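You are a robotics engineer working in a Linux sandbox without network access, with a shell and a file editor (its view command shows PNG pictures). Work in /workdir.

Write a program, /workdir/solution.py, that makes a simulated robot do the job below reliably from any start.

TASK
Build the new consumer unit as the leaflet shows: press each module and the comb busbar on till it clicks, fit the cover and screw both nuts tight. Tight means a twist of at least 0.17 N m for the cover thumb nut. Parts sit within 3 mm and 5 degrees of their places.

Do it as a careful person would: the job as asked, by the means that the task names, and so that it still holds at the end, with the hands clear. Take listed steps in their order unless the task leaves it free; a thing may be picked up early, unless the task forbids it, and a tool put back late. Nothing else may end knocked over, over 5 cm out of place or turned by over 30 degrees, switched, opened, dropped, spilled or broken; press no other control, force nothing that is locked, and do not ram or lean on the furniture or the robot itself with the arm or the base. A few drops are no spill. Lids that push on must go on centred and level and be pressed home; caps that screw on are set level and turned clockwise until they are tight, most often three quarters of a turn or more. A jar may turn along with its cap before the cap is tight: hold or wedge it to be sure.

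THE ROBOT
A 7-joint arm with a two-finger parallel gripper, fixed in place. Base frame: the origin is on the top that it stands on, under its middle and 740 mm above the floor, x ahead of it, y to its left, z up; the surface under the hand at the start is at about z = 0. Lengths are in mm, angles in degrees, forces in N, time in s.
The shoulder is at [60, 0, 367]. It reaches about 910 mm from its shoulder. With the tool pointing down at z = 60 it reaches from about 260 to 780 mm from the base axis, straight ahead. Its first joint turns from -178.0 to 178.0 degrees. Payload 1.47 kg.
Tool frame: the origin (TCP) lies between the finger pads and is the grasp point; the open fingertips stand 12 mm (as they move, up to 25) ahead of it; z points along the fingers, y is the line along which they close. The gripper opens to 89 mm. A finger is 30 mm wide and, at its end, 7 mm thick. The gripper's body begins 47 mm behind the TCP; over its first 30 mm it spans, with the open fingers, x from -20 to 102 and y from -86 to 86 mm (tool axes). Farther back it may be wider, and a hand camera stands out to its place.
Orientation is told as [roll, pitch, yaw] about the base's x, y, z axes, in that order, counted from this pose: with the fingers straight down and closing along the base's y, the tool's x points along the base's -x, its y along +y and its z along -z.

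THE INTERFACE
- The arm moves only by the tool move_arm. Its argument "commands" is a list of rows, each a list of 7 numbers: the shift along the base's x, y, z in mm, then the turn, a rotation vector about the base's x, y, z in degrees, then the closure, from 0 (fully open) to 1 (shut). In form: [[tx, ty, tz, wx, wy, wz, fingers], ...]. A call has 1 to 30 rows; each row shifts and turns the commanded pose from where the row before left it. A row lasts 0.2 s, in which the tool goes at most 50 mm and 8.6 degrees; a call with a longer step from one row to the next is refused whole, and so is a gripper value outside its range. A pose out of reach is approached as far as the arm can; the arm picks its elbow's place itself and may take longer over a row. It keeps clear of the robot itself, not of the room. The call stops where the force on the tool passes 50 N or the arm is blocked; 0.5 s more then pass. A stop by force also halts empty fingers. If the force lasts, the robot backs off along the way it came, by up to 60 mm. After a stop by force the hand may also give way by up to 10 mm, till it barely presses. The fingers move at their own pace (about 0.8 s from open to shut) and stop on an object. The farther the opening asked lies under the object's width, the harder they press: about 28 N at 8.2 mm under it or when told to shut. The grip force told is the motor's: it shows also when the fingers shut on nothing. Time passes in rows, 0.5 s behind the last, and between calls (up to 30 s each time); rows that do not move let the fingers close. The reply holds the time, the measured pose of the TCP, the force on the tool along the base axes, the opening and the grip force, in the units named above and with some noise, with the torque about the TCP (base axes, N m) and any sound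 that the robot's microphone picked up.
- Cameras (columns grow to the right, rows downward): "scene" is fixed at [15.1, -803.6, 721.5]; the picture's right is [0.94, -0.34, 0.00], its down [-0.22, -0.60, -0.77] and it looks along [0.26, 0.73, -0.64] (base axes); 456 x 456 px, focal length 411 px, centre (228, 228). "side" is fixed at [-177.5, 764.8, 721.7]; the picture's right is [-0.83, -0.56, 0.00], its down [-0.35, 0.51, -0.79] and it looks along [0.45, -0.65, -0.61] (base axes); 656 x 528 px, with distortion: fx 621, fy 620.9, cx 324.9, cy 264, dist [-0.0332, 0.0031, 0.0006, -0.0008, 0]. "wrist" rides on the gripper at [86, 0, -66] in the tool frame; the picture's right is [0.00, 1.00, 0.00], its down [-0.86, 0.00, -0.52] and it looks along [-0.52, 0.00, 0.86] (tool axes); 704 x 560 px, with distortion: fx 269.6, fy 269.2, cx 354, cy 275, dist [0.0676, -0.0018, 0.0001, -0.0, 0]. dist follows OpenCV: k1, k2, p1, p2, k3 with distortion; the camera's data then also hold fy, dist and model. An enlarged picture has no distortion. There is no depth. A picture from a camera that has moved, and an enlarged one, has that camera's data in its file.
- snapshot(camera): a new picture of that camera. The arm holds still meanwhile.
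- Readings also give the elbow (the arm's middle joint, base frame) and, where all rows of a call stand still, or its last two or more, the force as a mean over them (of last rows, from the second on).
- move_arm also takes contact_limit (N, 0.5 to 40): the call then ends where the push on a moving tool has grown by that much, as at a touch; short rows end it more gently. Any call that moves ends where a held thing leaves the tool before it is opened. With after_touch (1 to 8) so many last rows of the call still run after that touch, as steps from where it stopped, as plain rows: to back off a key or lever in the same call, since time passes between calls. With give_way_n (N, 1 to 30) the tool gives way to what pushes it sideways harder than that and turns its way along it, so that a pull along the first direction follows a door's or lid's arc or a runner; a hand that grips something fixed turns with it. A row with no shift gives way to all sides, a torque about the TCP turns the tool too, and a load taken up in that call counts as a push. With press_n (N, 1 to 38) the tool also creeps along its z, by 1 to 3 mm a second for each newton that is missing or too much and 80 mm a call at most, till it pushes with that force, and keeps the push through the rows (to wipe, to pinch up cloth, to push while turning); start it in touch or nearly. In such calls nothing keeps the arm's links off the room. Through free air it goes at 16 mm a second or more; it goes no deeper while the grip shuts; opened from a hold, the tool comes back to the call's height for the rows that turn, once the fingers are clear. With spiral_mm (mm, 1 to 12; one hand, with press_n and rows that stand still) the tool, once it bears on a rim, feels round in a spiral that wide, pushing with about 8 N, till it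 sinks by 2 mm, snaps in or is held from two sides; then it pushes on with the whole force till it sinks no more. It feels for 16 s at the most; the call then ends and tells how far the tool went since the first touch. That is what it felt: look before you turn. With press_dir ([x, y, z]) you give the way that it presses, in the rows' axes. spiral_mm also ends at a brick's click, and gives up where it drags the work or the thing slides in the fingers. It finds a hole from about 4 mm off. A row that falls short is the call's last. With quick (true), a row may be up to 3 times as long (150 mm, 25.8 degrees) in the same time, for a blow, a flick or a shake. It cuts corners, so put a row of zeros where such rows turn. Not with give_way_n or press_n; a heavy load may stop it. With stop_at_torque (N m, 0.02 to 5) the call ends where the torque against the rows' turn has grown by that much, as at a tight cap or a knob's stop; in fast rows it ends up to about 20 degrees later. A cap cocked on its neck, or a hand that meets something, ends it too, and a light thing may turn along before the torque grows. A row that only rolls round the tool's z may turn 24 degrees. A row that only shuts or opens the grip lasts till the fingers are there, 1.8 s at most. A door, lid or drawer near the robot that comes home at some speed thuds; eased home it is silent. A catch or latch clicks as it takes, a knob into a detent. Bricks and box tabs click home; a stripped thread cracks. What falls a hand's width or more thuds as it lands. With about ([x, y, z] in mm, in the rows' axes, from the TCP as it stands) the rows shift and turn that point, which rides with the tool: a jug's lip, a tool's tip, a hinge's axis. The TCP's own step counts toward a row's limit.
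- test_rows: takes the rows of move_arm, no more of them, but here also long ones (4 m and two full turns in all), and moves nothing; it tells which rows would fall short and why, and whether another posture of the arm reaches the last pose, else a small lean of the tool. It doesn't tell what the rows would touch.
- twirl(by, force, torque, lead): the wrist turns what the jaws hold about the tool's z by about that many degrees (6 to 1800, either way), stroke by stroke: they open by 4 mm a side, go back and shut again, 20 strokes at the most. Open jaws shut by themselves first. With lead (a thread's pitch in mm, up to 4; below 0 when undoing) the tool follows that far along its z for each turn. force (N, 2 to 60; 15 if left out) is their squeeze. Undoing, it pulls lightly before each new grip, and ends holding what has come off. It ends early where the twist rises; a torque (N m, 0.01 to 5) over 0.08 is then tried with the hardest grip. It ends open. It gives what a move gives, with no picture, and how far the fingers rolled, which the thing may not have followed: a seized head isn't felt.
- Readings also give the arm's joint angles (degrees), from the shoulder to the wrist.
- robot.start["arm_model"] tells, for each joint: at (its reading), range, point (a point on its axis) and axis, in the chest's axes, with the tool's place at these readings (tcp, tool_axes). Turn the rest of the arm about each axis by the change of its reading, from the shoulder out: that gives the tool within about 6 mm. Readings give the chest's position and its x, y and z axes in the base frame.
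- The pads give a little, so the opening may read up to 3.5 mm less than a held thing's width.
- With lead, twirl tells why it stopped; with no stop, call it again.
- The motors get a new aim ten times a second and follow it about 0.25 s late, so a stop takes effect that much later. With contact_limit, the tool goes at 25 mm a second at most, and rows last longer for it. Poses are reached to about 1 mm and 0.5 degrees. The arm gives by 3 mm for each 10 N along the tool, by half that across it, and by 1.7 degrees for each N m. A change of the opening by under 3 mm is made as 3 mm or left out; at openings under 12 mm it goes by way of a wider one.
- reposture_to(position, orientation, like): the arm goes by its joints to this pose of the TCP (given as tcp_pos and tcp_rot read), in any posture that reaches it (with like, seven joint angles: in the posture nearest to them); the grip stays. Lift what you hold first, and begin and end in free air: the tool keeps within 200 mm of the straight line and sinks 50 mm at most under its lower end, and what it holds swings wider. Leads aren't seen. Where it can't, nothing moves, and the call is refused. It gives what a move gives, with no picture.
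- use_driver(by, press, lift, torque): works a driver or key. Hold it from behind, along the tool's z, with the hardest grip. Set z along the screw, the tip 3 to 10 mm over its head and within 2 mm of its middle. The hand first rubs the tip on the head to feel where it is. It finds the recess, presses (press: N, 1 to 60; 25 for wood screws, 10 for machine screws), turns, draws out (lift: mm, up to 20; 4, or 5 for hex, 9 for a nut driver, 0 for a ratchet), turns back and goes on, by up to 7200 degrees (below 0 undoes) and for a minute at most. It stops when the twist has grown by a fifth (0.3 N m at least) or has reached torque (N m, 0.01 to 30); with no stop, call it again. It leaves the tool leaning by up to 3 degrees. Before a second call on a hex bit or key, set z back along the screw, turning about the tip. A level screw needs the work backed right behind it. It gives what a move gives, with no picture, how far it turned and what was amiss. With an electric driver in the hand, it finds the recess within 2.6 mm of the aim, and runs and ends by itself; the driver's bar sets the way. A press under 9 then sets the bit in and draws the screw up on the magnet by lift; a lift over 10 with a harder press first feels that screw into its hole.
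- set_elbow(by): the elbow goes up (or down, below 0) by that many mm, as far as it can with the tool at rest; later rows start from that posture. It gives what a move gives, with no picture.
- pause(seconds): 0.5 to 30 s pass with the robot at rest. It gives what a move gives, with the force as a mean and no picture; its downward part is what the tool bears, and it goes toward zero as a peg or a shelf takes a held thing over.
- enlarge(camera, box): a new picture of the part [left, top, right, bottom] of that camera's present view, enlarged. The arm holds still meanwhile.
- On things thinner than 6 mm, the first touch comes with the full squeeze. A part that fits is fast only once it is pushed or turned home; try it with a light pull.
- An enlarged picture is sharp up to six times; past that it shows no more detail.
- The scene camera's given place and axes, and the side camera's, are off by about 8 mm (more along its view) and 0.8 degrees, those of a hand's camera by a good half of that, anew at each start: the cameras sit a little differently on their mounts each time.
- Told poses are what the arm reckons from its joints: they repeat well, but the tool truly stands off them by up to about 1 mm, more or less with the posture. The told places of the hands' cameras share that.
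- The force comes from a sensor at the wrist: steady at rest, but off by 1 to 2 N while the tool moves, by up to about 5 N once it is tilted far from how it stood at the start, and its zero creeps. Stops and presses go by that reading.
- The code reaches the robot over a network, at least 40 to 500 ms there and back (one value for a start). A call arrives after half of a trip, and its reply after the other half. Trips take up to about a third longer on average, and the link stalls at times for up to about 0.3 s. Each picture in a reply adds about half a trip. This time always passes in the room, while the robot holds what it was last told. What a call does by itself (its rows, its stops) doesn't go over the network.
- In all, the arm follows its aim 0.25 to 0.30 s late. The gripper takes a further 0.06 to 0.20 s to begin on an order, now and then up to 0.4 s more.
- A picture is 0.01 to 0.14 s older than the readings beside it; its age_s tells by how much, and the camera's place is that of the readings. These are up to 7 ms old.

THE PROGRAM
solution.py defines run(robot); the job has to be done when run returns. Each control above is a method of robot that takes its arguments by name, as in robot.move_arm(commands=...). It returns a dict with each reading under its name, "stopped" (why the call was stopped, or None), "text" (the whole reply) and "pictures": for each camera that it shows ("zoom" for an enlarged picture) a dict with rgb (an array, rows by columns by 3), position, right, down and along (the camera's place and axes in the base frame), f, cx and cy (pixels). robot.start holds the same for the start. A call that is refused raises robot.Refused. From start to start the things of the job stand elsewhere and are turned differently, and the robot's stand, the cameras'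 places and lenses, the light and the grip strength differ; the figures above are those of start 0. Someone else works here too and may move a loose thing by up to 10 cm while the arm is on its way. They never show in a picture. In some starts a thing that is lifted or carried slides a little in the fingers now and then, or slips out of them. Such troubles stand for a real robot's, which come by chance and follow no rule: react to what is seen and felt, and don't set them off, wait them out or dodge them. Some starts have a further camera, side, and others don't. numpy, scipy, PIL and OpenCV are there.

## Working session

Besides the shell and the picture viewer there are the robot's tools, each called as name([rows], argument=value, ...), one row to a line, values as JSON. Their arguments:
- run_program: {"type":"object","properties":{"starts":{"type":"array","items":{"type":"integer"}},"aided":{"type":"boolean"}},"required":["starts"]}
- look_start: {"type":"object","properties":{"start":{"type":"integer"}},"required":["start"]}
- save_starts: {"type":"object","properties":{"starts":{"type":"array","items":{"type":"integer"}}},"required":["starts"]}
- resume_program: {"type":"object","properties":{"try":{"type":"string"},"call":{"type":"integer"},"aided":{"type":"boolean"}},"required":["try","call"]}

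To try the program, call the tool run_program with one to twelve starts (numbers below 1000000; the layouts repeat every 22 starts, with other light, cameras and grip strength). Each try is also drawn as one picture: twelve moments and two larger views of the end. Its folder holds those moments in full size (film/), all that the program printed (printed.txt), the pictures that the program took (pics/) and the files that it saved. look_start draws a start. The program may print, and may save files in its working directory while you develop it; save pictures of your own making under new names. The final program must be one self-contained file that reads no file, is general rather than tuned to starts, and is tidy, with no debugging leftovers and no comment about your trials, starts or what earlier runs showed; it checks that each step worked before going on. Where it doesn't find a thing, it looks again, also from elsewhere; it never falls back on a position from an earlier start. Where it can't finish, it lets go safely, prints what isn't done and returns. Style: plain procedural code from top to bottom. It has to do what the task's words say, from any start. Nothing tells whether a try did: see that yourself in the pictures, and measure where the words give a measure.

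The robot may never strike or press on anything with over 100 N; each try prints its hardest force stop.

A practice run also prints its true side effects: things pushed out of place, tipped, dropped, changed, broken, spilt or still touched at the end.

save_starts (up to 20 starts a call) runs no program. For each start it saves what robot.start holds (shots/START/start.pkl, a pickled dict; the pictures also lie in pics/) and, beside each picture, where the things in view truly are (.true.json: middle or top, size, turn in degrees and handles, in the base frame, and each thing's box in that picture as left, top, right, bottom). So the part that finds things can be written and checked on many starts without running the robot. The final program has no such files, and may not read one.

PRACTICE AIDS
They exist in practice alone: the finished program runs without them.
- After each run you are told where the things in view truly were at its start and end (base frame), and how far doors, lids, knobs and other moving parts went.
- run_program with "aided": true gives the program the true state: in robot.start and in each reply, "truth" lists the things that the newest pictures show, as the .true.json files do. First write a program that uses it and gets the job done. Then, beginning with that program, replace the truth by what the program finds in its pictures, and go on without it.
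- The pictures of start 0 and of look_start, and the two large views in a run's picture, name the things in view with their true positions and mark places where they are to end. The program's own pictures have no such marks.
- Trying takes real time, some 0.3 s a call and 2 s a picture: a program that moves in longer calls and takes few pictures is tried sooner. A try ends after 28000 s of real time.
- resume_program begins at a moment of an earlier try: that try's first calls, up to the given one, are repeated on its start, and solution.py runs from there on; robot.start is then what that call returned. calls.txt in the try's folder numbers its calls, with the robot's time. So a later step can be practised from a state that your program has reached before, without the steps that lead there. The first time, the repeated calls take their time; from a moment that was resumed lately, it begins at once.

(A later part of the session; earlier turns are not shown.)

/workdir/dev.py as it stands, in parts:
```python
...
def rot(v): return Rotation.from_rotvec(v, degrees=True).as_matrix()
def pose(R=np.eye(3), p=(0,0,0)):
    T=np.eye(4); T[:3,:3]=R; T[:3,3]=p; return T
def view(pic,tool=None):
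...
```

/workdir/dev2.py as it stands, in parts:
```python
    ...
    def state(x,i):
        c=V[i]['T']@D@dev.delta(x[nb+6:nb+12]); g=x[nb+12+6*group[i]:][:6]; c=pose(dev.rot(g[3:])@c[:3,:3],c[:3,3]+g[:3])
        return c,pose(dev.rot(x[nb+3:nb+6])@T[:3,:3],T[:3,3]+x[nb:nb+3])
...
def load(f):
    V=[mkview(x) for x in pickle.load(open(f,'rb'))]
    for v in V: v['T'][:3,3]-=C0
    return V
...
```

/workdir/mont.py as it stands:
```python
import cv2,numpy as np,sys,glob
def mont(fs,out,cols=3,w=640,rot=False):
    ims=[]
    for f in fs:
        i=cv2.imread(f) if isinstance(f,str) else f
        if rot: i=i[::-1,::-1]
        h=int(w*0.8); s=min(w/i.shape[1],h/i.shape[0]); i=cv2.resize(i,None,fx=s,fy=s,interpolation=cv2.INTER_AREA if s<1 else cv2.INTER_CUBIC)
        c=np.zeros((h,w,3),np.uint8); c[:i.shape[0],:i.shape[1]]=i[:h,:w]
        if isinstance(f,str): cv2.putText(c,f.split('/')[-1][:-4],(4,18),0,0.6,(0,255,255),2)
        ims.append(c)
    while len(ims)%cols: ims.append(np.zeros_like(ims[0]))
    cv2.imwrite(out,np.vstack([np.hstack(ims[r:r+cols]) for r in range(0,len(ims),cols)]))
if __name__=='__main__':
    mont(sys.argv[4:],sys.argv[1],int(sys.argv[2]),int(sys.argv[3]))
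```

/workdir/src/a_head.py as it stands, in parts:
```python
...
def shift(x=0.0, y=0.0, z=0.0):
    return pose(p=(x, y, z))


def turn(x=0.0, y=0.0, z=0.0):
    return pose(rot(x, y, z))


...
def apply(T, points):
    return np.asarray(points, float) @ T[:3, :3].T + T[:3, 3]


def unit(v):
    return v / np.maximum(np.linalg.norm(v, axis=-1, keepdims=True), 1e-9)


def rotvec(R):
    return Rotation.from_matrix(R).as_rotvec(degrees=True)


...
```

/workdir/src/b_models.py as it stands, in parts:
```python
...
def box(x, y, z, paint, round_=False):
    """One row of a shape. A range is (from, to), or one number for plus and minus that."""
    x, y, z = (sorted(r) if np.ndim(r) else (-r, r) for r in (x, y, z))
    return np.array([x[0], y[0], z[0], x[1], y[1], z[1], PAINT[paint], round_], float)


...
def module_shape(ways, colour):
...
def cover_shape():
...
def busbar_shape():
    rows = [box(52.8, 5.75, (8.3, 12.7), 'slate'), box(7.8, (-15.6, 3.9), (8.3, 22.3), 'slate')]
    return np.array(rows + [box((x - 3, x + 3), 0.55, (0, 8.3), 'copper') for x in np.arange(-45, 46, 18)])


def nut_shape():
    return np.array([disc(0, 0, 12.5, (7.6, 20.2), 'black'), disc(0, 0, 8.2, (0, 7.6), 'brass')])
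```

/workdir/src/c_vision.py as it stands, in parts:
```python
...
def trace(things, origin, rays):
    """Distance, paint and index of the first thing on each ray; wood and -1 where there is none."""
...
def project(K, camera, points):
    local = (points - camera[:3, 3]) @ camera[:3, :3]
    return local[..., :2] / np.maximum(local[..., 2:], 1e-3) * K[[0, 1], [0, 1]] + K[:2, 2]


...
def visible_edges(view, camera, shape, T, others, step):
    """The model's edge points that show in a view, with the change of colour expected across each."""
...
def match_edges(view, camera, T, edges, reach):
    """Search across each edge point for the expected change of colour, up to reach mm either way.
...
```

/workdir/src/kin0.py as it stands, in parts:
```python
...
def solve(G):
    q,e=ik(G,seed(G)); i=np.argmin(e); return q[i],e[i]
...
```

View /workdir/v/a.png

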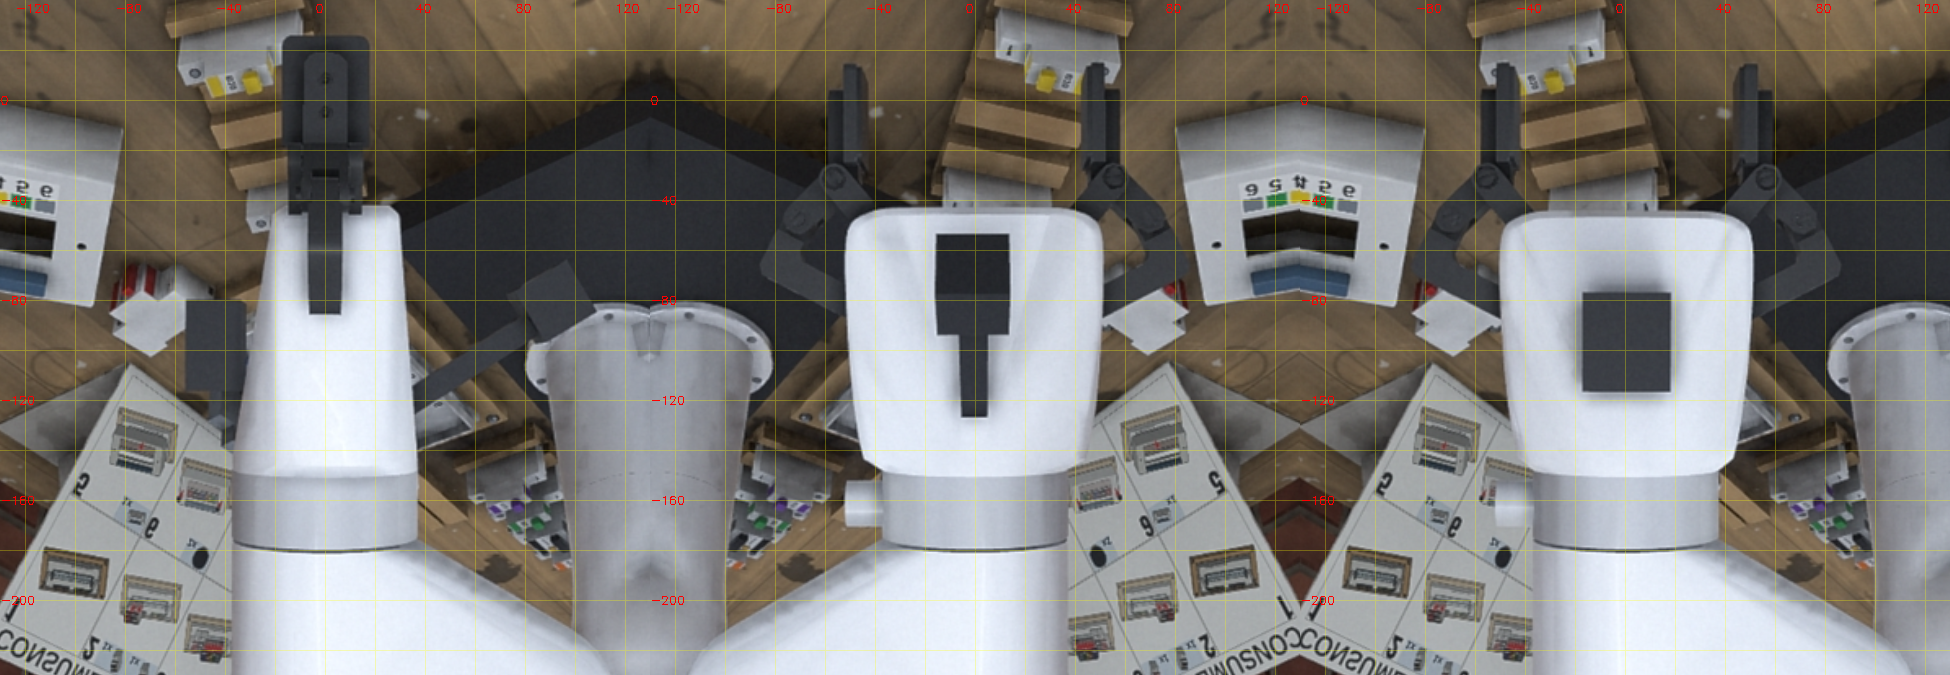

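View /workdir/v/b.png

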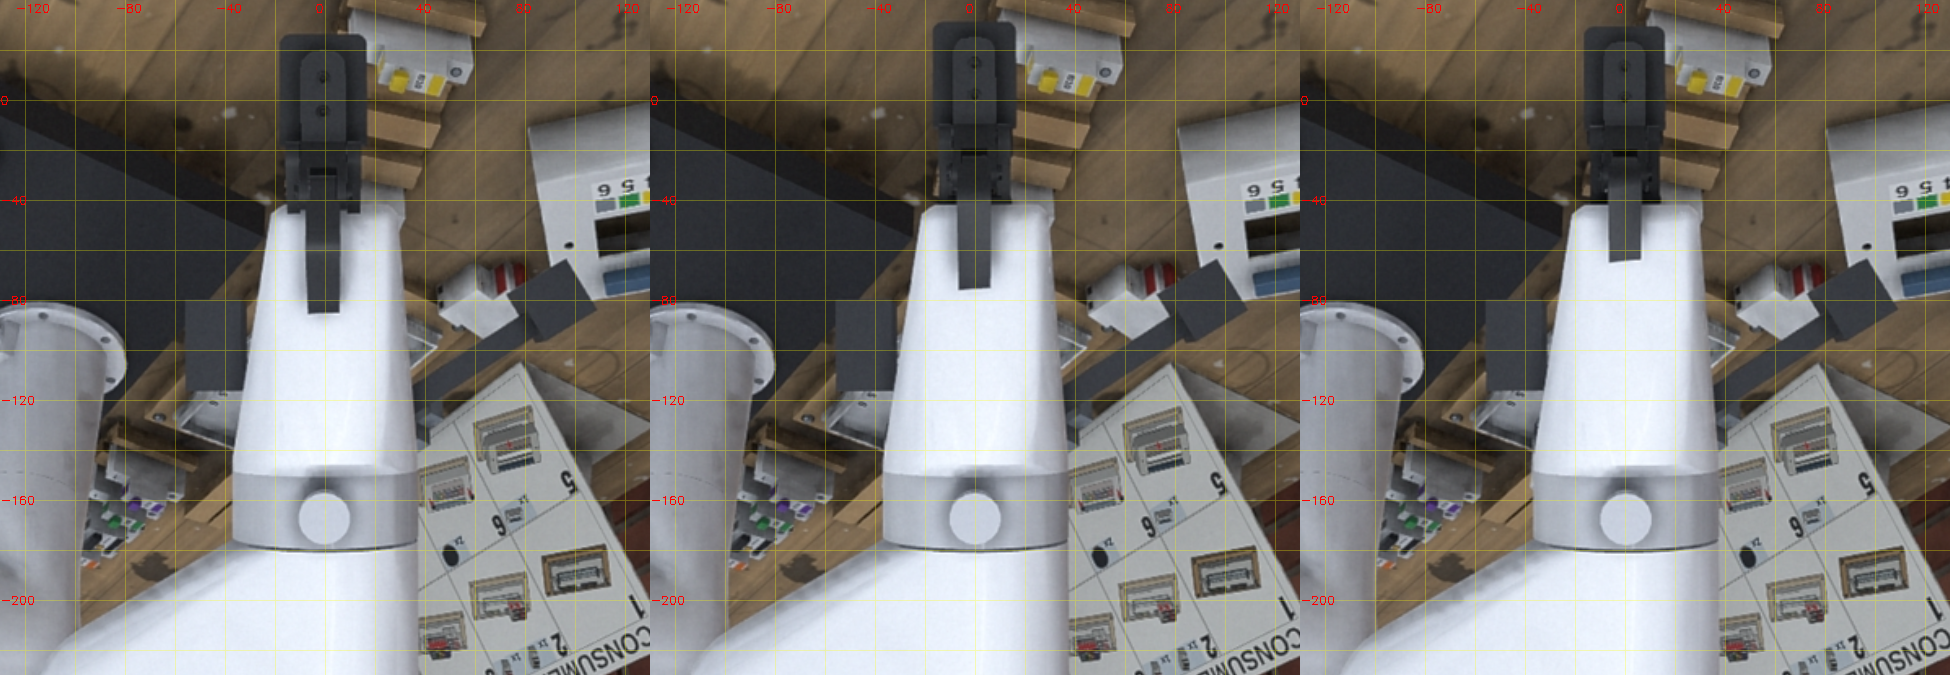

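```bash
cd /workdir
cat > /tmp/g.py <<'EOF'
import sys; sys.path.insert(0,'/workdir')
from dev import *
from mont import mont
ims=[]
for s,ks in ((44,(2,3,4)),(55,(3,4,5)),(62,(2,3,4))):
    O,t=pickle.load(open(f'runs/008_start{s}/o.pkl','rb'))
    ims+=[view(O[k][2])['im'][...,::-1] for k in ks]
mont(ims,'v/a.png',3,660)
EOF
python3 /tmp/g.py
```

```text
(no output)
```

View /workdir/v/a.png

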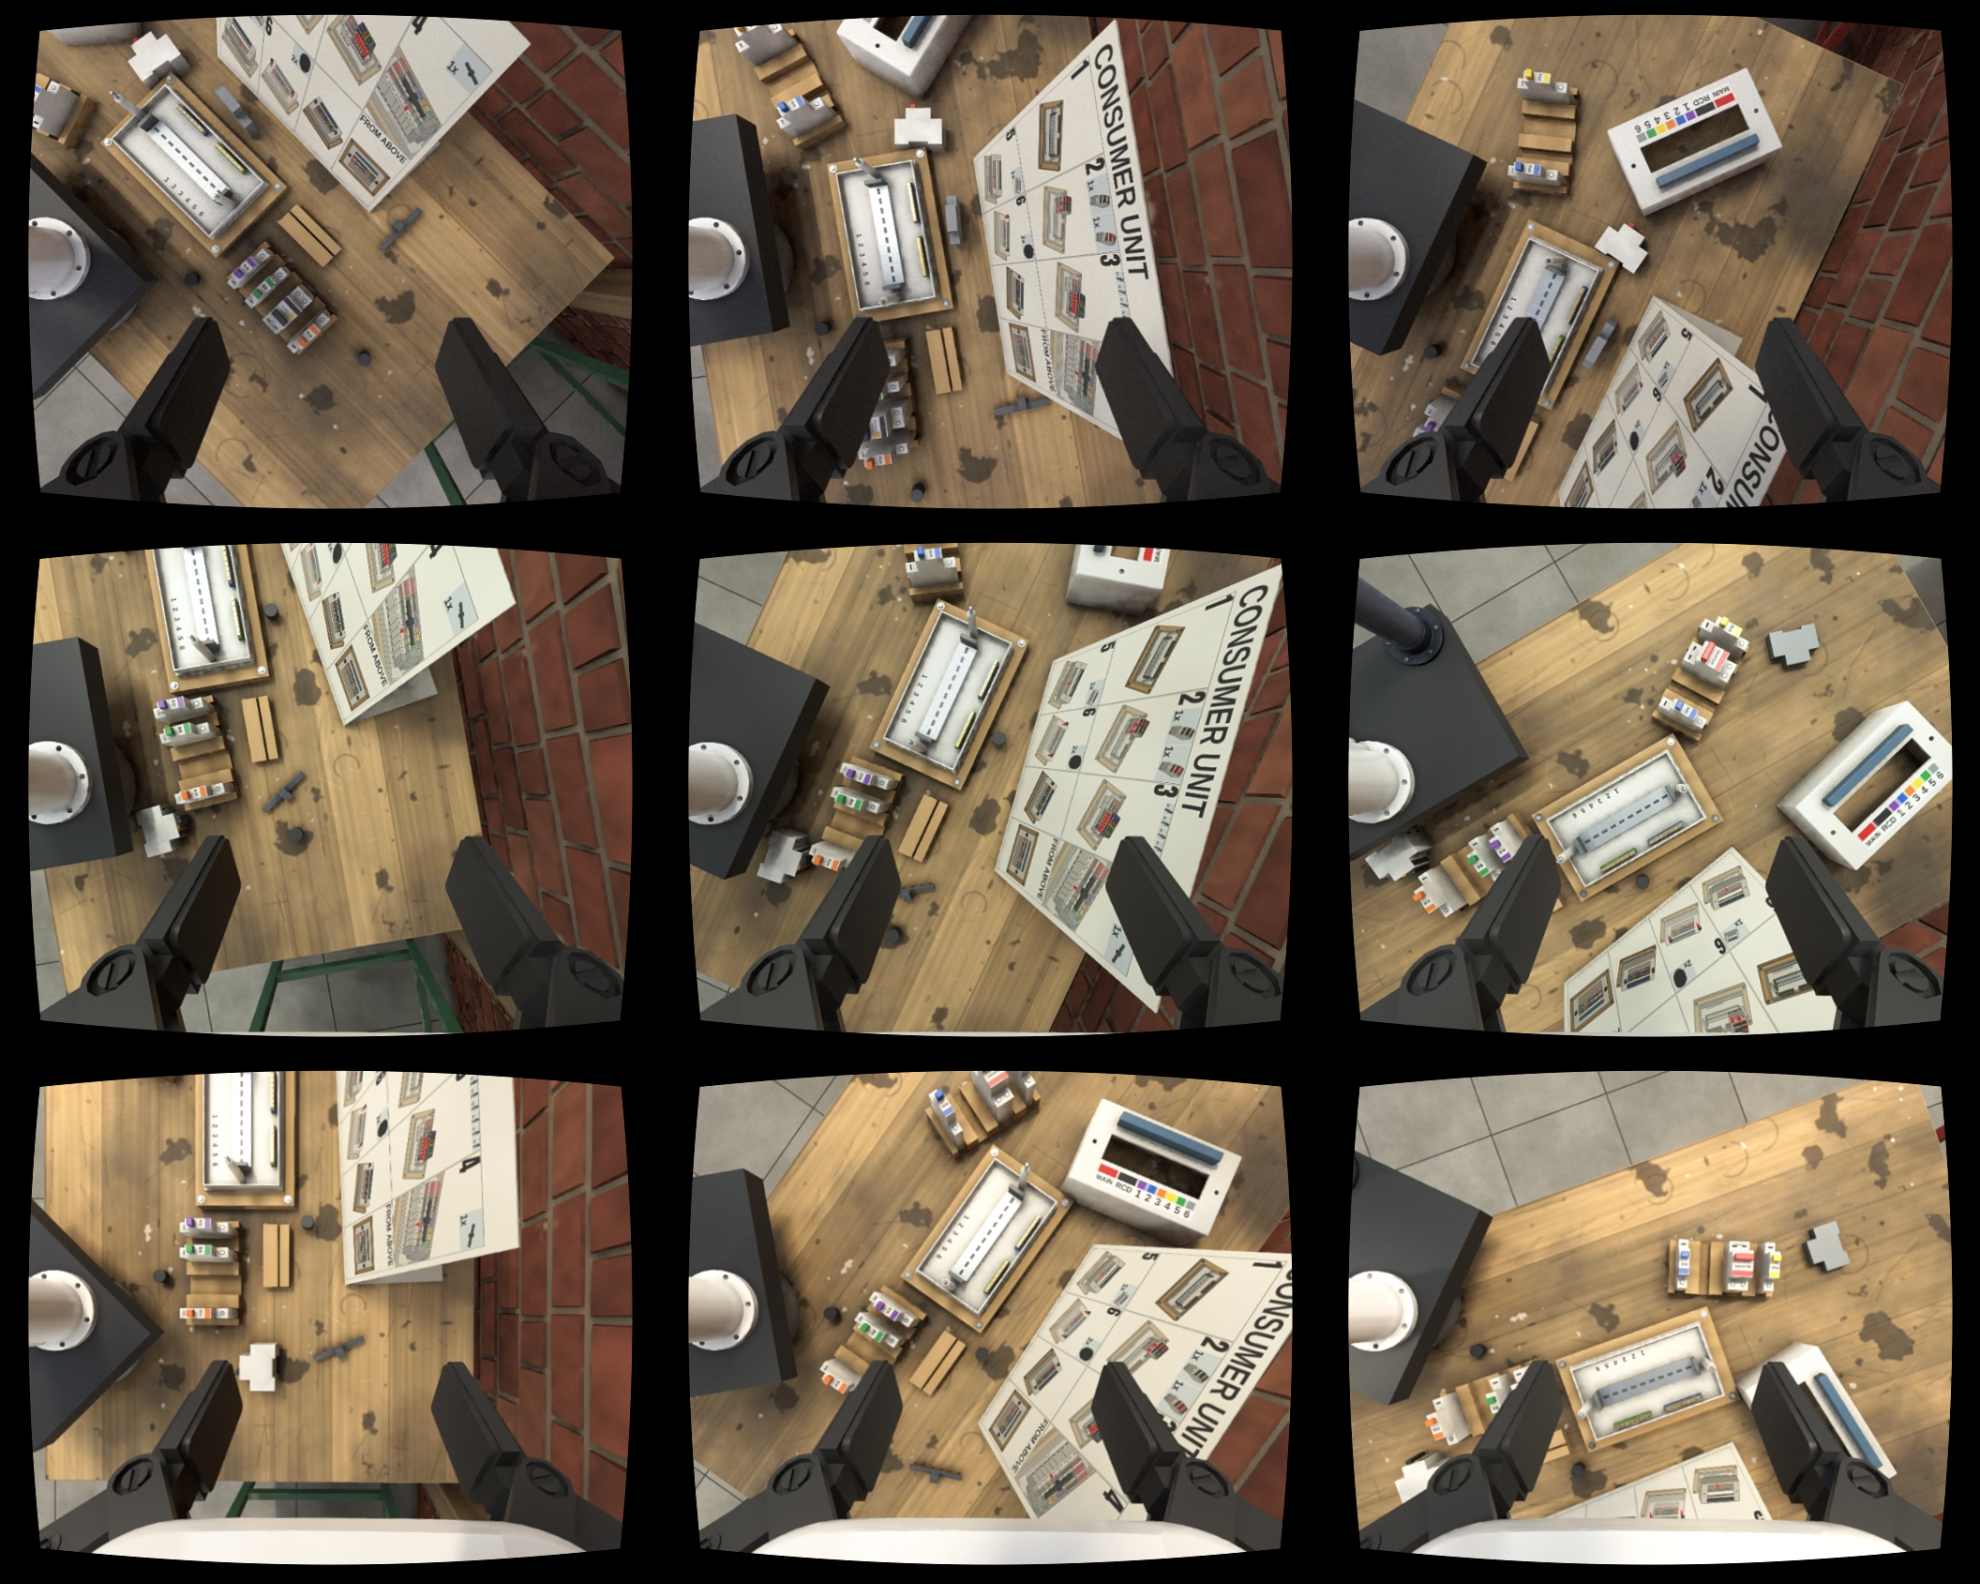

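```bash
cd /workdir && cat > /tmp/g.py <<'EOF'
import sys; sys.path.insert(0,'/workdir')
from dev import *
O=pickle.load(open('runs/007_start0/o.pkl','rb'))
for tag,T,pic,gap in O[:6]:
    print(tag,{k:(v if k!='rgb' else v.shape) for k,v in pic.items()})
s=pickle.load(open('shots/0/start.pkl','rb'))
print({k:v for k,v in s.items() if k not in('pictures','text')})
print({k:(v if k!='rgb' else v.shape) for k,v in s['pictures']['wrist'].items()})
O,t=pickle.load(open(f'runs/008_start44/o.pkl','rb')); print(t[0])
EOF
python3 /tmp/g.py
```

```text
iso {'position': array([400.9, 189. , 265.8]), 'right': array([-0.35,  0.94, -0.  ]), 'down': array([0.94, 0.35, 0.  ]), 'along': array([ 0.,  0., -1.]), 'f': 269.6, 'cx': 354.0, 'cy': 275.0, 'fy': 269.2, 'dist': array([ 0.07, -0.  ,  0.  , -0.  ,  0.  ]), 'model': 'radial', 'age_s': 0.043, 'rgb': (560, 704, 3)}
iso {'position': array([400.9, 189. , 265.8]), 'right': array([-0.35,  0.94, -0.  ]), 'down': array([0.94, 0.35, 0.  ]), 'along': array([ 0.,  0., -1.]), 'f': 1037.0, 'cx': 353.8, 'cy': 283.4, 'age_s': 0.037, 'rgb': (563, 704, 3)}
iso {'position': array([401.8,  75.8, 238.3]), 'right': array([-1.  , -0.01,  0.  ]), 'down': array([-0.  ,  0.88,  0.47]), 'along': array([-0.01,  0.47, -0.88]), 'f': 269.6, 'cx': 354.0, 'cy': 275.0, 'fy': 269.2, 'dist': array([ 0.07, -0.  ,  0.  , -0.  ,  0.  ]), 'model': 'radial', 'age_s': 0.035, 'rgb': (560, 704, 3)}
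iso {'position': array([401.8,  75.8, 238.3]), 'right': array([-1.  , -0.01,  0.  ]), 'down': array([-0.  ,  0.88,  0.47]), 'along': array([-0.01,  0.47, -0.88]), 'f': 1037.0, 'cx': 353.8, 'cy': 283.4, 'age_s': 0.023, 'rgb': (563, 704, 3)}
iso {'position': array([402.3, 302.2, 238.3]), 'right': array([ 1.  , -0.01, -0.  ]), 'down': array([-0.  , -0.88,  0.47]), 'along': array([-0.  , -0.47, -0.88]), 'f': 269.6, 'cx': 354.0, 'cy': 275.0, 'fy': 269.2, 'dist': array([ 0.07, -0.  ,  0.  , -0.  ,  0.  ]), 'model': 'radial', 'age_s': 0.043, 'rgb': (560, 704, 3)}
iso {'position': array([402.3, 302.2, 238.3]), 'right': array([ 1.  , -0.01, -0.  ]), 'down': array([-0.  , -0.88,  0.47]), 'along': array([-0.  , -0.47, -0.88]), 'f': 1037.0, 'cx': 353.8, 'cy': 283.4, 'age_s': 0.048, 'rgb': (563, 704, 3)}
{'stopped': None, 'time_s': 0.0, 'tcp_pos': [456.6, -76.8, 327.1], 'tcp_rot': [0.0, 0.0, 0.2], 'force': [0.0, 0.0, 0.0], 'torque': [0.0, 0.0, 0.0], 'finger_gap': 88.7, 'grip_force': 0.1, 'joint angles': [-99.5, -53.7, 67.5, 126.0, 48.4, 84.3, 129.1], 'elbow': [145.2, 213.1, 557.0], 'chest position': [-0.1, 0.0, 367.0], 'chest axes': [[1.0, 0.0004, 0.0], [-0.0004, 1.0, 0.0], [0.0, 0.0, 1.0]], 'arm_model': {'at': [-99.5, -53.66, 67.53, 125.96, 48.43, 84.35, 129.09], 'range': [[-175.0, 175.0], [-116.0, 118.0], [-175.0, 175.0], [-3.0, 181.0], [-175.0, 175.0], [-95.0, 178.0], [-175.0, 175.0]], 'point': [[60.0, 0.0, 0.0], [60.0, 0.0, 0.0], [99.0, 232.8, 173.6], [144.8, 213.1, 189.8], [408.5, -18.2, 207.2], [408.5, -18.2, 207.2], [456.6, -77.0, 110.2]], 'axis': [[0.0, 0.0, 1.0], [0.9863, -0.1651, 0.0], [0.133, 0.7945, 0.5925], [0.4673, 0.477, -0.7444], [0.6294, -0.7708, -0.0987], [0.7746, 0.6325, 0.0001], [-0.0001, 0.0002, -1.0]], 'slides': [False, False, False, False, False, False, False],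 'tcp': [456.6, -77.0, -39.6], 'tool_axes': [[-1.0, -0.0025, 0.0001], [-0.0025, 1.0, 0.0002], [-0.0001, 0.0002, -1.0]]}}
{'position': array([369.7, -77.8, 394.4]), 'right': array([-0.,  1.,  0.]), 'down': array([0.86, 0.  , 0.52]), 'along': array([ 0.52,  0.  , -0.86]), 'f': 269.6, 'cx': 354.0, 'cy': 275.0, 'fy': 269.2, 'dist': array([ 0.07, -0.  ,  0.  , -0.  ,  0.  ]), 'model': 'radial', 'age_s': 0.034, 'rgb': (560, 704, 3)}
{'name': 'consumer unit cover', 'centre': [438.0, 400.0, 41.0], 'size': [260.0, 148.0, 83.0], 'yaw': -131.0, 'tilt': 0, 'foot_top_z': [0.0, 83.0]}
```

```bash
cd /workdir && cat >> src/b_models.py <<'EOF'
def fingertip(gap):
    """How far the fingertips stand ahead of the TCP."""
    return np.sqrt(55 ** 2 - (gap / 2 - 8.9) ** 2) - 30


def hand_shape(gap):
    """The gripper in its tool frame; the last two rows are the camera and its strut."""
    finger = [(15, (0, 7.5), (-40, 0)), (9, (7, 13), (-40, -8)), (14.5, (0, 20), (-56, -37)),
              (7.5, (12, 36), (-72, -50)), (7.5, (20, 42), (-100, -66))]
    rows = [box(x, s * (gap / 2 + np.array(y)), fingertip(gap) + np.array(z), 'black') for x, y, z in finger for s in (-1, 1)]
    return np.array(rows + [box((-24, 31), 52, (-80, -46), 'white'), box(38, 52, (-185, -80), 'white'),
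                            box((-56, -30), 17, (-120, -82), 'black'), box((70, 106), 14, (-100, -63), 'black'),
                            box((37, 80), 6, (-125, -88), 'black')])


def bounds(shape):
    return np.array([shape[:, :3].min(0), shape[:, 3:6].max(0)])


def corners(shape):
    return np.vstack([shape[:, list(columns)] for columns in itertools.product((0, 3), (1, 4), (2, 5))])


def middle(thing):
    return apply(thing['pose'], bounds(thing['shape']).mean(0))


EOF
cat >> src/c_vision.py <<'EOF'
def camera_of(view):
    return view['told'] @ state['mount']


def fit(thing, views, others, slack, reaches, axes=np.eye(3), mount_slack=(1e-4, 1e-4)):
    """Move a thing onto its edges in the views. Gives its pose, the share of edges found, and the camera's mount.

    slack: how far it may shift along and turn about the given axes. mount_slack frees the camera's mount as well.
    """
    shape, start, centre = thing['shape'], thing['pose'], middle(thing)
    step = max(2.0, np.ptp(bounds(shape), axis=0).max() / 50)
    prior = np.diag(np.r_[slack, np.repeat(mount_slack, 3), np.full(3 * len(views), 0.3)] ** -2.0)
    x, edges = np.zeros(len(prior)), {}
    for n, reach in enumerate(list(reaches) + [reaches[-1]]):
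        T = pose(rot(*axes @ x[3:6]), centre + axes @ x[:3]) @ shift(*-centre) @ start
        mount = state['mount'] @ pose(rot(*x[9:12]), x[6:9])
        H, g, found = prior.copy(), -prior @ x, [np.zeros(1)]
        for i, view in enumerate(views):
            camera = shift(*x[12 + 3 * i:15 + 3 * i]) @ view['told'] @ mount
            if n % 3 == 0:
                edges[i] = visible_edges(view, camera, shape, T, others + view['hand'], step)
            if not len(edges[i][0]):
                continue
            normal, offset, strength, pixel = match_edges(view, camera, T, edges[i], reach)
            points = apply(T, edges[i][0])
            local = apply(inv(camera), points)
            seen = np.c_[normal, -(normal * local[:, :2]).sum(1) / local[:, 2]] / unit(local)[:, 2:]
            across = seen @ camera[:3, :3].T
            J = np.zeros((len(points), len(x)))
            J[:, :3], J[:, 3:6] = across @ axes, np.radians(np.cross(points - centre, across)) @ axes
            J[:, 6:9], J[:, 9:12], J[:, 12 + 3 * i:15 + 3 * i] = -seen, -np.radians(np.cross(local, seen)), -across
            error, noise = offset * pixel, 0.4 + 0.5 * pixel
            weight = np.clip((strength - 3) / 20, 0, 1) / (1 + (error / (0.3 * (reach + pixel))) ** 2) / noise ** 2
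            H += J.T @ (J * weight[:, None])
            g += J.T @ (weight * error)
            found.append((strength > 5) & (np.abs(error) < noise))
        x += np.linalg.solve(H, g)
    return T, np.concatenate(found).mean(), mount


EOF
cat > dev3.py <<'EOF'
import pickle,sys,time,os,glob
_f=[f for f in sorted(glob.glob('/workdir/src/[a-d]_*.py'))]
exec(compile(''.join(open(f).read() for f in _f),'all','exec'))
import dev
from mont import mont
np.set_printoptions(precision=2,suppress=True,linewidth=170)
if 'state' not in globals(): state={}
state['mount']=np.eye(4)
def oldviews(O):
    V=[]
    for tag,T,pic,gap in O:
        v=dev.view(pic,T); M=pose(Rotation.from_euler('xyz',(-31.13,0,90),degrees=True).as_matrix(),(86.41,0,-66.13))
        told=v['T'].copy(); told[:3,3]=T[:3,3]+(told@inv(M))[:3,:3]@M[:3,3]
        im=v['im'].astype(np.float32)
        if 'dist' in pic:
            m=cv2.undistort(np.full(im.shape[:2],255,np.uint8),v['K'],np.array(pic['dist']))<250
            im=cv2.inpaint(v['im'],m.astype(np.uint8),1,cv2.INPAINT_NS).astype(np.float32) if 0 else im
        V.append(dict(im=v['im'],image=cv2.GaussianBlur(im,(0,0),.8),K=v['K'],told=told,hand=[dict(shape=hand_shape(gap)[:-2],pose=told@inv(M))],tag=tag))
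    return V
def wire(v,things,s=1,im=None):
    if im is None: im=cv2.resize(np.clip(v['image'],0,255).astype(np.uint8)[...,::-1],None,fx=s,fy=s,interpolation=cv2.INTER_CUBIC)
    c=camera_of(v)
    for t in things:
        e=visible_edges(v,c,t['shape'],t['pose'],[o for o in things if o is not t]+v['hand'],1.5)
        for a in project(v['K'],c,apply(t['pose'],e[0])): cv2.circle(im,tuple(int(x) for x in (a+.5)*s),1,(255,0,255),-1)
    return im
NAMES={'consumer unit cover':'cover','red isolator switch':'isolator','earth leakage breaker':'rcd','purple toggle breaker':'purple','blue toggle breaker':'blue','orange toggle breaker':'orange','yellow toggle breaker':'yellow','green toggle breaker':'green','grey blanking module':'blank','comb busbar':'busbar','cover thumb nut':'nut','consumer unit leaflet':'leaflet','grooved block':'block','slotted stand':'stand'}
def tlist(t):
    o=[]
    for x in t:
        n=NAMES[x['name']]
        if not any(a==n and np.linalg.norm(np.array(x['centre'])-b['centre'])<8 for a,b in o): o.append((n,x))
    return o
def centred(R,c,sh): return pose(R,np.array(c)-R@bounds(sh).mean(0))
EOF
cat > /tmp/g.py <<'EOF'
import sys; sys.path.insert(0,'/workdir')
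from dev3 import *
ims=[]
for s in (44,45,46,47,49,50,55,57,62,63):
    O,t=pickle.load(open(f'runs/008_start{s}/o.pkl','rb')); V=oldviews(O); t=tlist(t); d=dict(t)
    state['mount']=np.eye(4)
    c=d['cover']; th=dict(shape=cover_shape()); th['pose']=centred(rot(z=c['yaw']),c['centre'],th['shape'])
    t0=time.time()
    T,sup,m=fit(th,V,[],(1,1,.1,.1,.1,.5),(14,12,10,8,6,4,3,2,2),mount_slack=(4,.6)); state['mount']=m
    print(s,'cover',round(sup,2),m[:3,3],rotvec(m[:3,:3]),time.time()-t0)
    l=d['leaflet']; F=pose(rot(z=l['yaw']),(*l['centre'][:2],0))
    sh=np.array([box(210,(0,297),(-1,0),'white')]); lf=dict(shape=sh,pose=F@shift(y=-96)@turn(x=63))
    T,sup,_=fit(lf,V,[],(10,10,10,10,1,3),(30,25,20,15,10,8,6,4,3,2,2),axes=F[:3,:3])
    R=inv(F)@T; print('   leaflet',round(sup,2),R[:3,3],rotvec(R[:3,:3])); lf['pose']=T
    if s in (44,55,62): ims+=[wire(V[k],[lf,th]) for k in (2,3,4)]
mont(ims,'v/a.png',3,660)
EOF
python3 /tmp/g.py
```

```text
44 cover 0.76 [-2.31  0.48  7.75] [ 0.44  0.16 -0.11] 0.2749004364013672
   leaflet 0.8 [ -0.5  -96.14   7.17] [59.62 -0.12  0.08]
45 cover 0.7 [ 2.54 -6.68 -9.11] [0.17 0.1  0.35] 0.378216028213501
   leaflet 0.83 [  0.69 -98.1    6.4 ] [59.16 -0.18  0.58]
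46 cover 0.77 [-4.28 -2.6   3.7 ] [-0.27 -0.45  0.5 ] 0.2943291664123535
   leaflet 0.8 [  0.2  -97.71   6.96] [59.26 -0.04  0.15]
47 cover 0.79 [ 2.54 -3.49  6.2 ] [-0.2   0.   -0.06] 0.2564382553100586
   leaflet 0.84 [ -0.24 -96.69   7.  ] [59.11  0.22  0.13]
49 cover 0.76 [ 2.21  3.13 -2.71] [ 0.25  0.38 -0.05] 0.3755342960357666
   leaflet 0.95 [  0.55 -98.91   6.92] [59.15  0.06  0.19]
50 cover 0.79 [1.07 4.08 6.48] [ 0.37  0.07 -0.28] 0.3347454071044922
   leaflet 0.84 [ -1.15 -98.19   7.26] [59.32 -0.11 -0.42]
55 cover 0.71 [-4.26  2.12  6.41] [-0.1  -0.12 -0.16] 0.19196701049804688
   leaflet 0.79 [  0.61 -96.5   10.02] [59.49  0.29  0.37]
57 cover 0.61 [-4.28 -1.09 -3.23] [ 0.01  0.28 -0.1 ] 0.22246932983398438
   leaflet 0.74 [ -0.58 -97.3    7.18] [59.58 -0.1   0.06]
62 cover 0.66 [-1.53 -0.24 -4.26] [-0.19 -0.41 -0.13] 0.20026040077209473
   leaflet 0.82 [ -0.15 -97.68  10.34] [59.14 -0.45 -0.33]
63 cover 0.84 [-0.33 -0.85 11.51] [-0.12 -0.26  0.29] 0.3047471046447754
   leaflet 0.87 [ -1.4  -98.09   7.45] [59.02 -0.26 -0.44]
```

```bash
cd /workdir && cat > /tmp/g.py <<'EOF'
import sys; sys.path.insert(0,'/workdir')
from dev3 import *
SH={'cover':cover_shape(),'nut':nut_shape(),'busbar':busbar_shape(),'isolator':module_shape(2,'red'),'rcd':module_shape(2,'black'),'blank':module_shape(1,None),'block':np.array([box(60,25,(0,16),'wood')]),'stand':np.array([box(99,50,(0,22),'wood')])}
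for c in 'purple blue orange yellow green'.split(): SH[c]=module_shape(1,c)
names=list(PAINTS); out={}
for s in (44,45,46,47,49,50,55,57,62,63):
    O,t=pickle.load(open(f'runs/008_start{s}/o.pkl','rb')); V=oldviews(O); t=tlist(t); d=dict(t)
    state['mount']=np.eye(4)
    c=d['cover']; th=dict(shape=cover_shape()); th['pose']=centred(rot(z=c['yaw']),c['centre'],th['shape'])
    T,sup,m=fit(th,V,[],(1,1,.1,.1,.1,.5),(14,12,10,8,6,4,3,2,2),mount_slack=(4,.6)); state['mount']=m
    things=[]
    for n,x in t:
        if n=='leaflet':
            things.append(dict(name=n,shape=np.array([box(210,(0,306),(-3,0),'white')]),pose=pose(rot(z=x['yaw']),(*x['centre'][:2],0))@shift(y=-99,z=2)@turn(x=59.2))); continue
        Rs=[rot(z=x['yaw'])@R for R in ([np.eye(3)] if x['tilt']==0 else [rot(x=28)] if x['tilt']==28 else [rot(z=a)@rot(y=b) for a in (0,90,180,270) for b in (90,-90)])]
        best=[]
        for R in Rs:
            th=dict(name=n,shape=SH[n],pose=centred(R,x['centre'],SH[n]))
            T,sup,_=fit(th,V,[],(2,2,.1,.1,.1,2),(4,3,2)); th['pose']=T; best.append((sup,th))
        best.sort(key=lambda a:-a[0]); things.append(best[0][1])
    pickle.dump((V,things,state['mount']),open(f'/tmp/sv{s}.pkl','wb'))
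    acc={}
    for v in V:
        cam=camera_of(v); uu,vv=np.meshgrid(np.arange(40,660),np.arange(30,420)); rays=unit(np.c_[(uu.ravel()-v['K'][0,2])/v['K'][0,0],(vv.ravel()-v['K'][1,2])/v['K'][1,1],np.ones(uu.size)])@cam[:3,:3].T
        de,p,o=trace(things+v['hand'],cam[:3,3],rays); lab=(o*20+p).reshape(uu.shape).astype(np.float32)
        ok=(cv2.erode(lab,np.ones((3,3)))==cv2.dilate(lab,np.ones((3,3)))).ravel(); px=v['image'][30:420,40:660].reshape(-1,3)
        g=cam[:3,3]-rays*(cam[2,3]/rays[:,2:]); near=np.linalg.norm(g[:,:2]-np.mean([x['centre'][:2] for n,x in t],0),axis=1)<300
        for k,th in enumerate(things):
            for pp in np.unique(p[o==k]):
                key=names[pp]+('' if names[pp] not in('white','black','wood','grey') else '/'+(th['name'] if th['name'] in('leaflet','nut','cover','block','stand','blank') else 'mod'))
                acc.setdefault(key,[]).append(px[ok&(o==k)&(p==pp)])
        acc.setdefault('table',[]).append(px[(o==-1)&near])
    out[s]={k:np.vstack(a) for k,a in acc.items()}
    allpx=np.vstack([v['image'][30:420:3,40:660:3].reshape(-1,3) for v in V]); m=allpx.min(1); w=np.median(allpx[m>np.percentile(m,93)],0); print(s,'white',w,'table',np.median(out[s]['table'],0))
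    out[s]['W']=w
pickle.dump(out,open('/tmp/col.pkl','wb'))
for k in sorted(set(k for s in out for k in out[s])-{'W'}):
    R=[];A=[]
    for s in out:
        if k in out[s] and len(out[s][k])>3:
            l=np.log((out[s][k]+8)/(out[s]['W']+8)); f=np.c_[l[:,0]-l[:,2],l[:,1]-(l[:,0]+l[:,2])/2,l.mean(1)]; R.append(np.median(f,0)); A.append(np.percentile(f,[10,90],axis=0))
    if R: print(k.ljust(14),np.mean(R,0),np.std(R,0),np.mean(A,0).T.ravel())
EOF
python3 /tmp/g.py
```

```text
44 white [207.47 202.57 193.53] table [108.64  91.5   70.01]
45 white [215.28 213.93 208.9 ] table [119.79 103.08  80.81]
46 white [208.59 212.05 209.81] table [114.01 103.    82.89]
47 white [201.96 195.9  181.98] table [111.99  92.85  68.  ]
49 white [215.02 199.51 187.97] table [120.65  95.35  72.85]
50 white [202.47 196.54 182.44] table [118.39  99.42  73.79]
55 white [216.99 217.39 201.4 ] table [147.86 127.9   91.24]
57 white [223.01 221.48 202.66] table [148.78 127.36  92.19]
62 white [239.01 230.75 210.31] table [167.51 138.88  98.04]
63 white [205.2  197.28 194.17] table [130.73 107.53  83.59]
black/cover    [-0.06 -0.03 -1.07] [0.02 0.   0.06] [-0.08 -0.02 -0.04 -0.02 -1.21 -0.82]
black/mod      [ 0.13 -0.   -1.27] [0.15 0.02 0.4 ] [-0.    0.26 -0.02  0.02 -1.64 -0.97]
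black/nut      [-0.03 -0.02 -1.23] [0.02 0.01 0.13] [-0.08  0.12 -0.04 -0.01 -1.52 -1.03]
blue           [-0.76 -0.1  -0.51] [0.08 0.01 0.07] [-1.08 -0.47 -0.11 -0.07 -0.77 -0.24]
copper         [ 0.28 -0.07 -1.38] [0.11 0.01 0.04] [ 0.21  0.33 -0.08 -0.04 -1.45 -1.28]
green          [-0.18  0.47 -0.75] [0.03 0.05 0.19] [-0.27 -0.09  0.28  0.63 -0.95 -0.46]
grey/blank     [-0.08 -0.01 -0.38] [0.02 0.   0.21] [-0.1   0.01 -0.02 -0.   -0.97 -0.18]
grey/cover     [-0.1  -0.01 -0.27] [0.01 0.   0.06] [-0.11 -0.08 -0.01 -0.   -0.35 -0.21]
grey/mod       [-0.07 -0.01 -0.25] [0.02 0.   0.1 ] [-0.09 -0.04 -0.02 -0.   -0.53  0.06]
handle         [-0.42  0.01 -0.59] [0.02 0.01 0.08] [-0.48 -0.32 -0.    0.02 -0.88 -0.47]
orange         [ 0.98  0.   -0.57] [0.08 0.02 0.16] [ 0.61  1.27 -0.05  0.08 -0.77 -0.33]
purple         [-0.28 -0.42 -0.62] [0.03 0.06 0.17] [-0.33 -0.19 -0.56 -0.27 -0.8  -0.34]
red            [ 0.84 -0.44 -0.62] [0.16 0.09 0.13] [ 0.55  1.12 -0.58 -0.28 -0.87 -0.38]
slate          [-0.09 -0.02 -0.88] [0.01 0.   0.1 ] [-0.12 -0.01 -0.02 -0.01 -1.11 -0.75]
table          [ 0.36  0.03 -0.65] [0.02 0.01 0.09] [-0.06  0.44 -0.02  0.05 -1.29 -0.14]
white/cover    [-0.02 -0.01  0.  ] [0.01 0.   0.03] [-0.05  0.06 -0.02 -0.   -0.61  0.15]
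white/leaflet  [ 0.02  0.   -0.07] [0.01 0.   0.02] [-0.    0.13 -0.    0.01 -0.59  0.03]
white/mod      [ 0.   -0.01 -0.33] [0.01 0.   0.09] [-0.04  0.12 -0.02  0.   -0.83  0.04]
wood/block     [ 0.45  0.05 -0.37] [0.01 0.   0.08] [ 0.42  0.5   0.05  0.07 -0.88 -0.28]
wood/stand     [ 0.45  0.04 -0.76] [0.01 0.   0.15] [ 0.37  0.52  0.02  0.06 -1.28 -0.42]
yellow         [ 0.77  0.32 -0.21] [0.12 0.03 0.07] [ 0.48  1.22  0.2   0.51 -0.48 -0.03]
```

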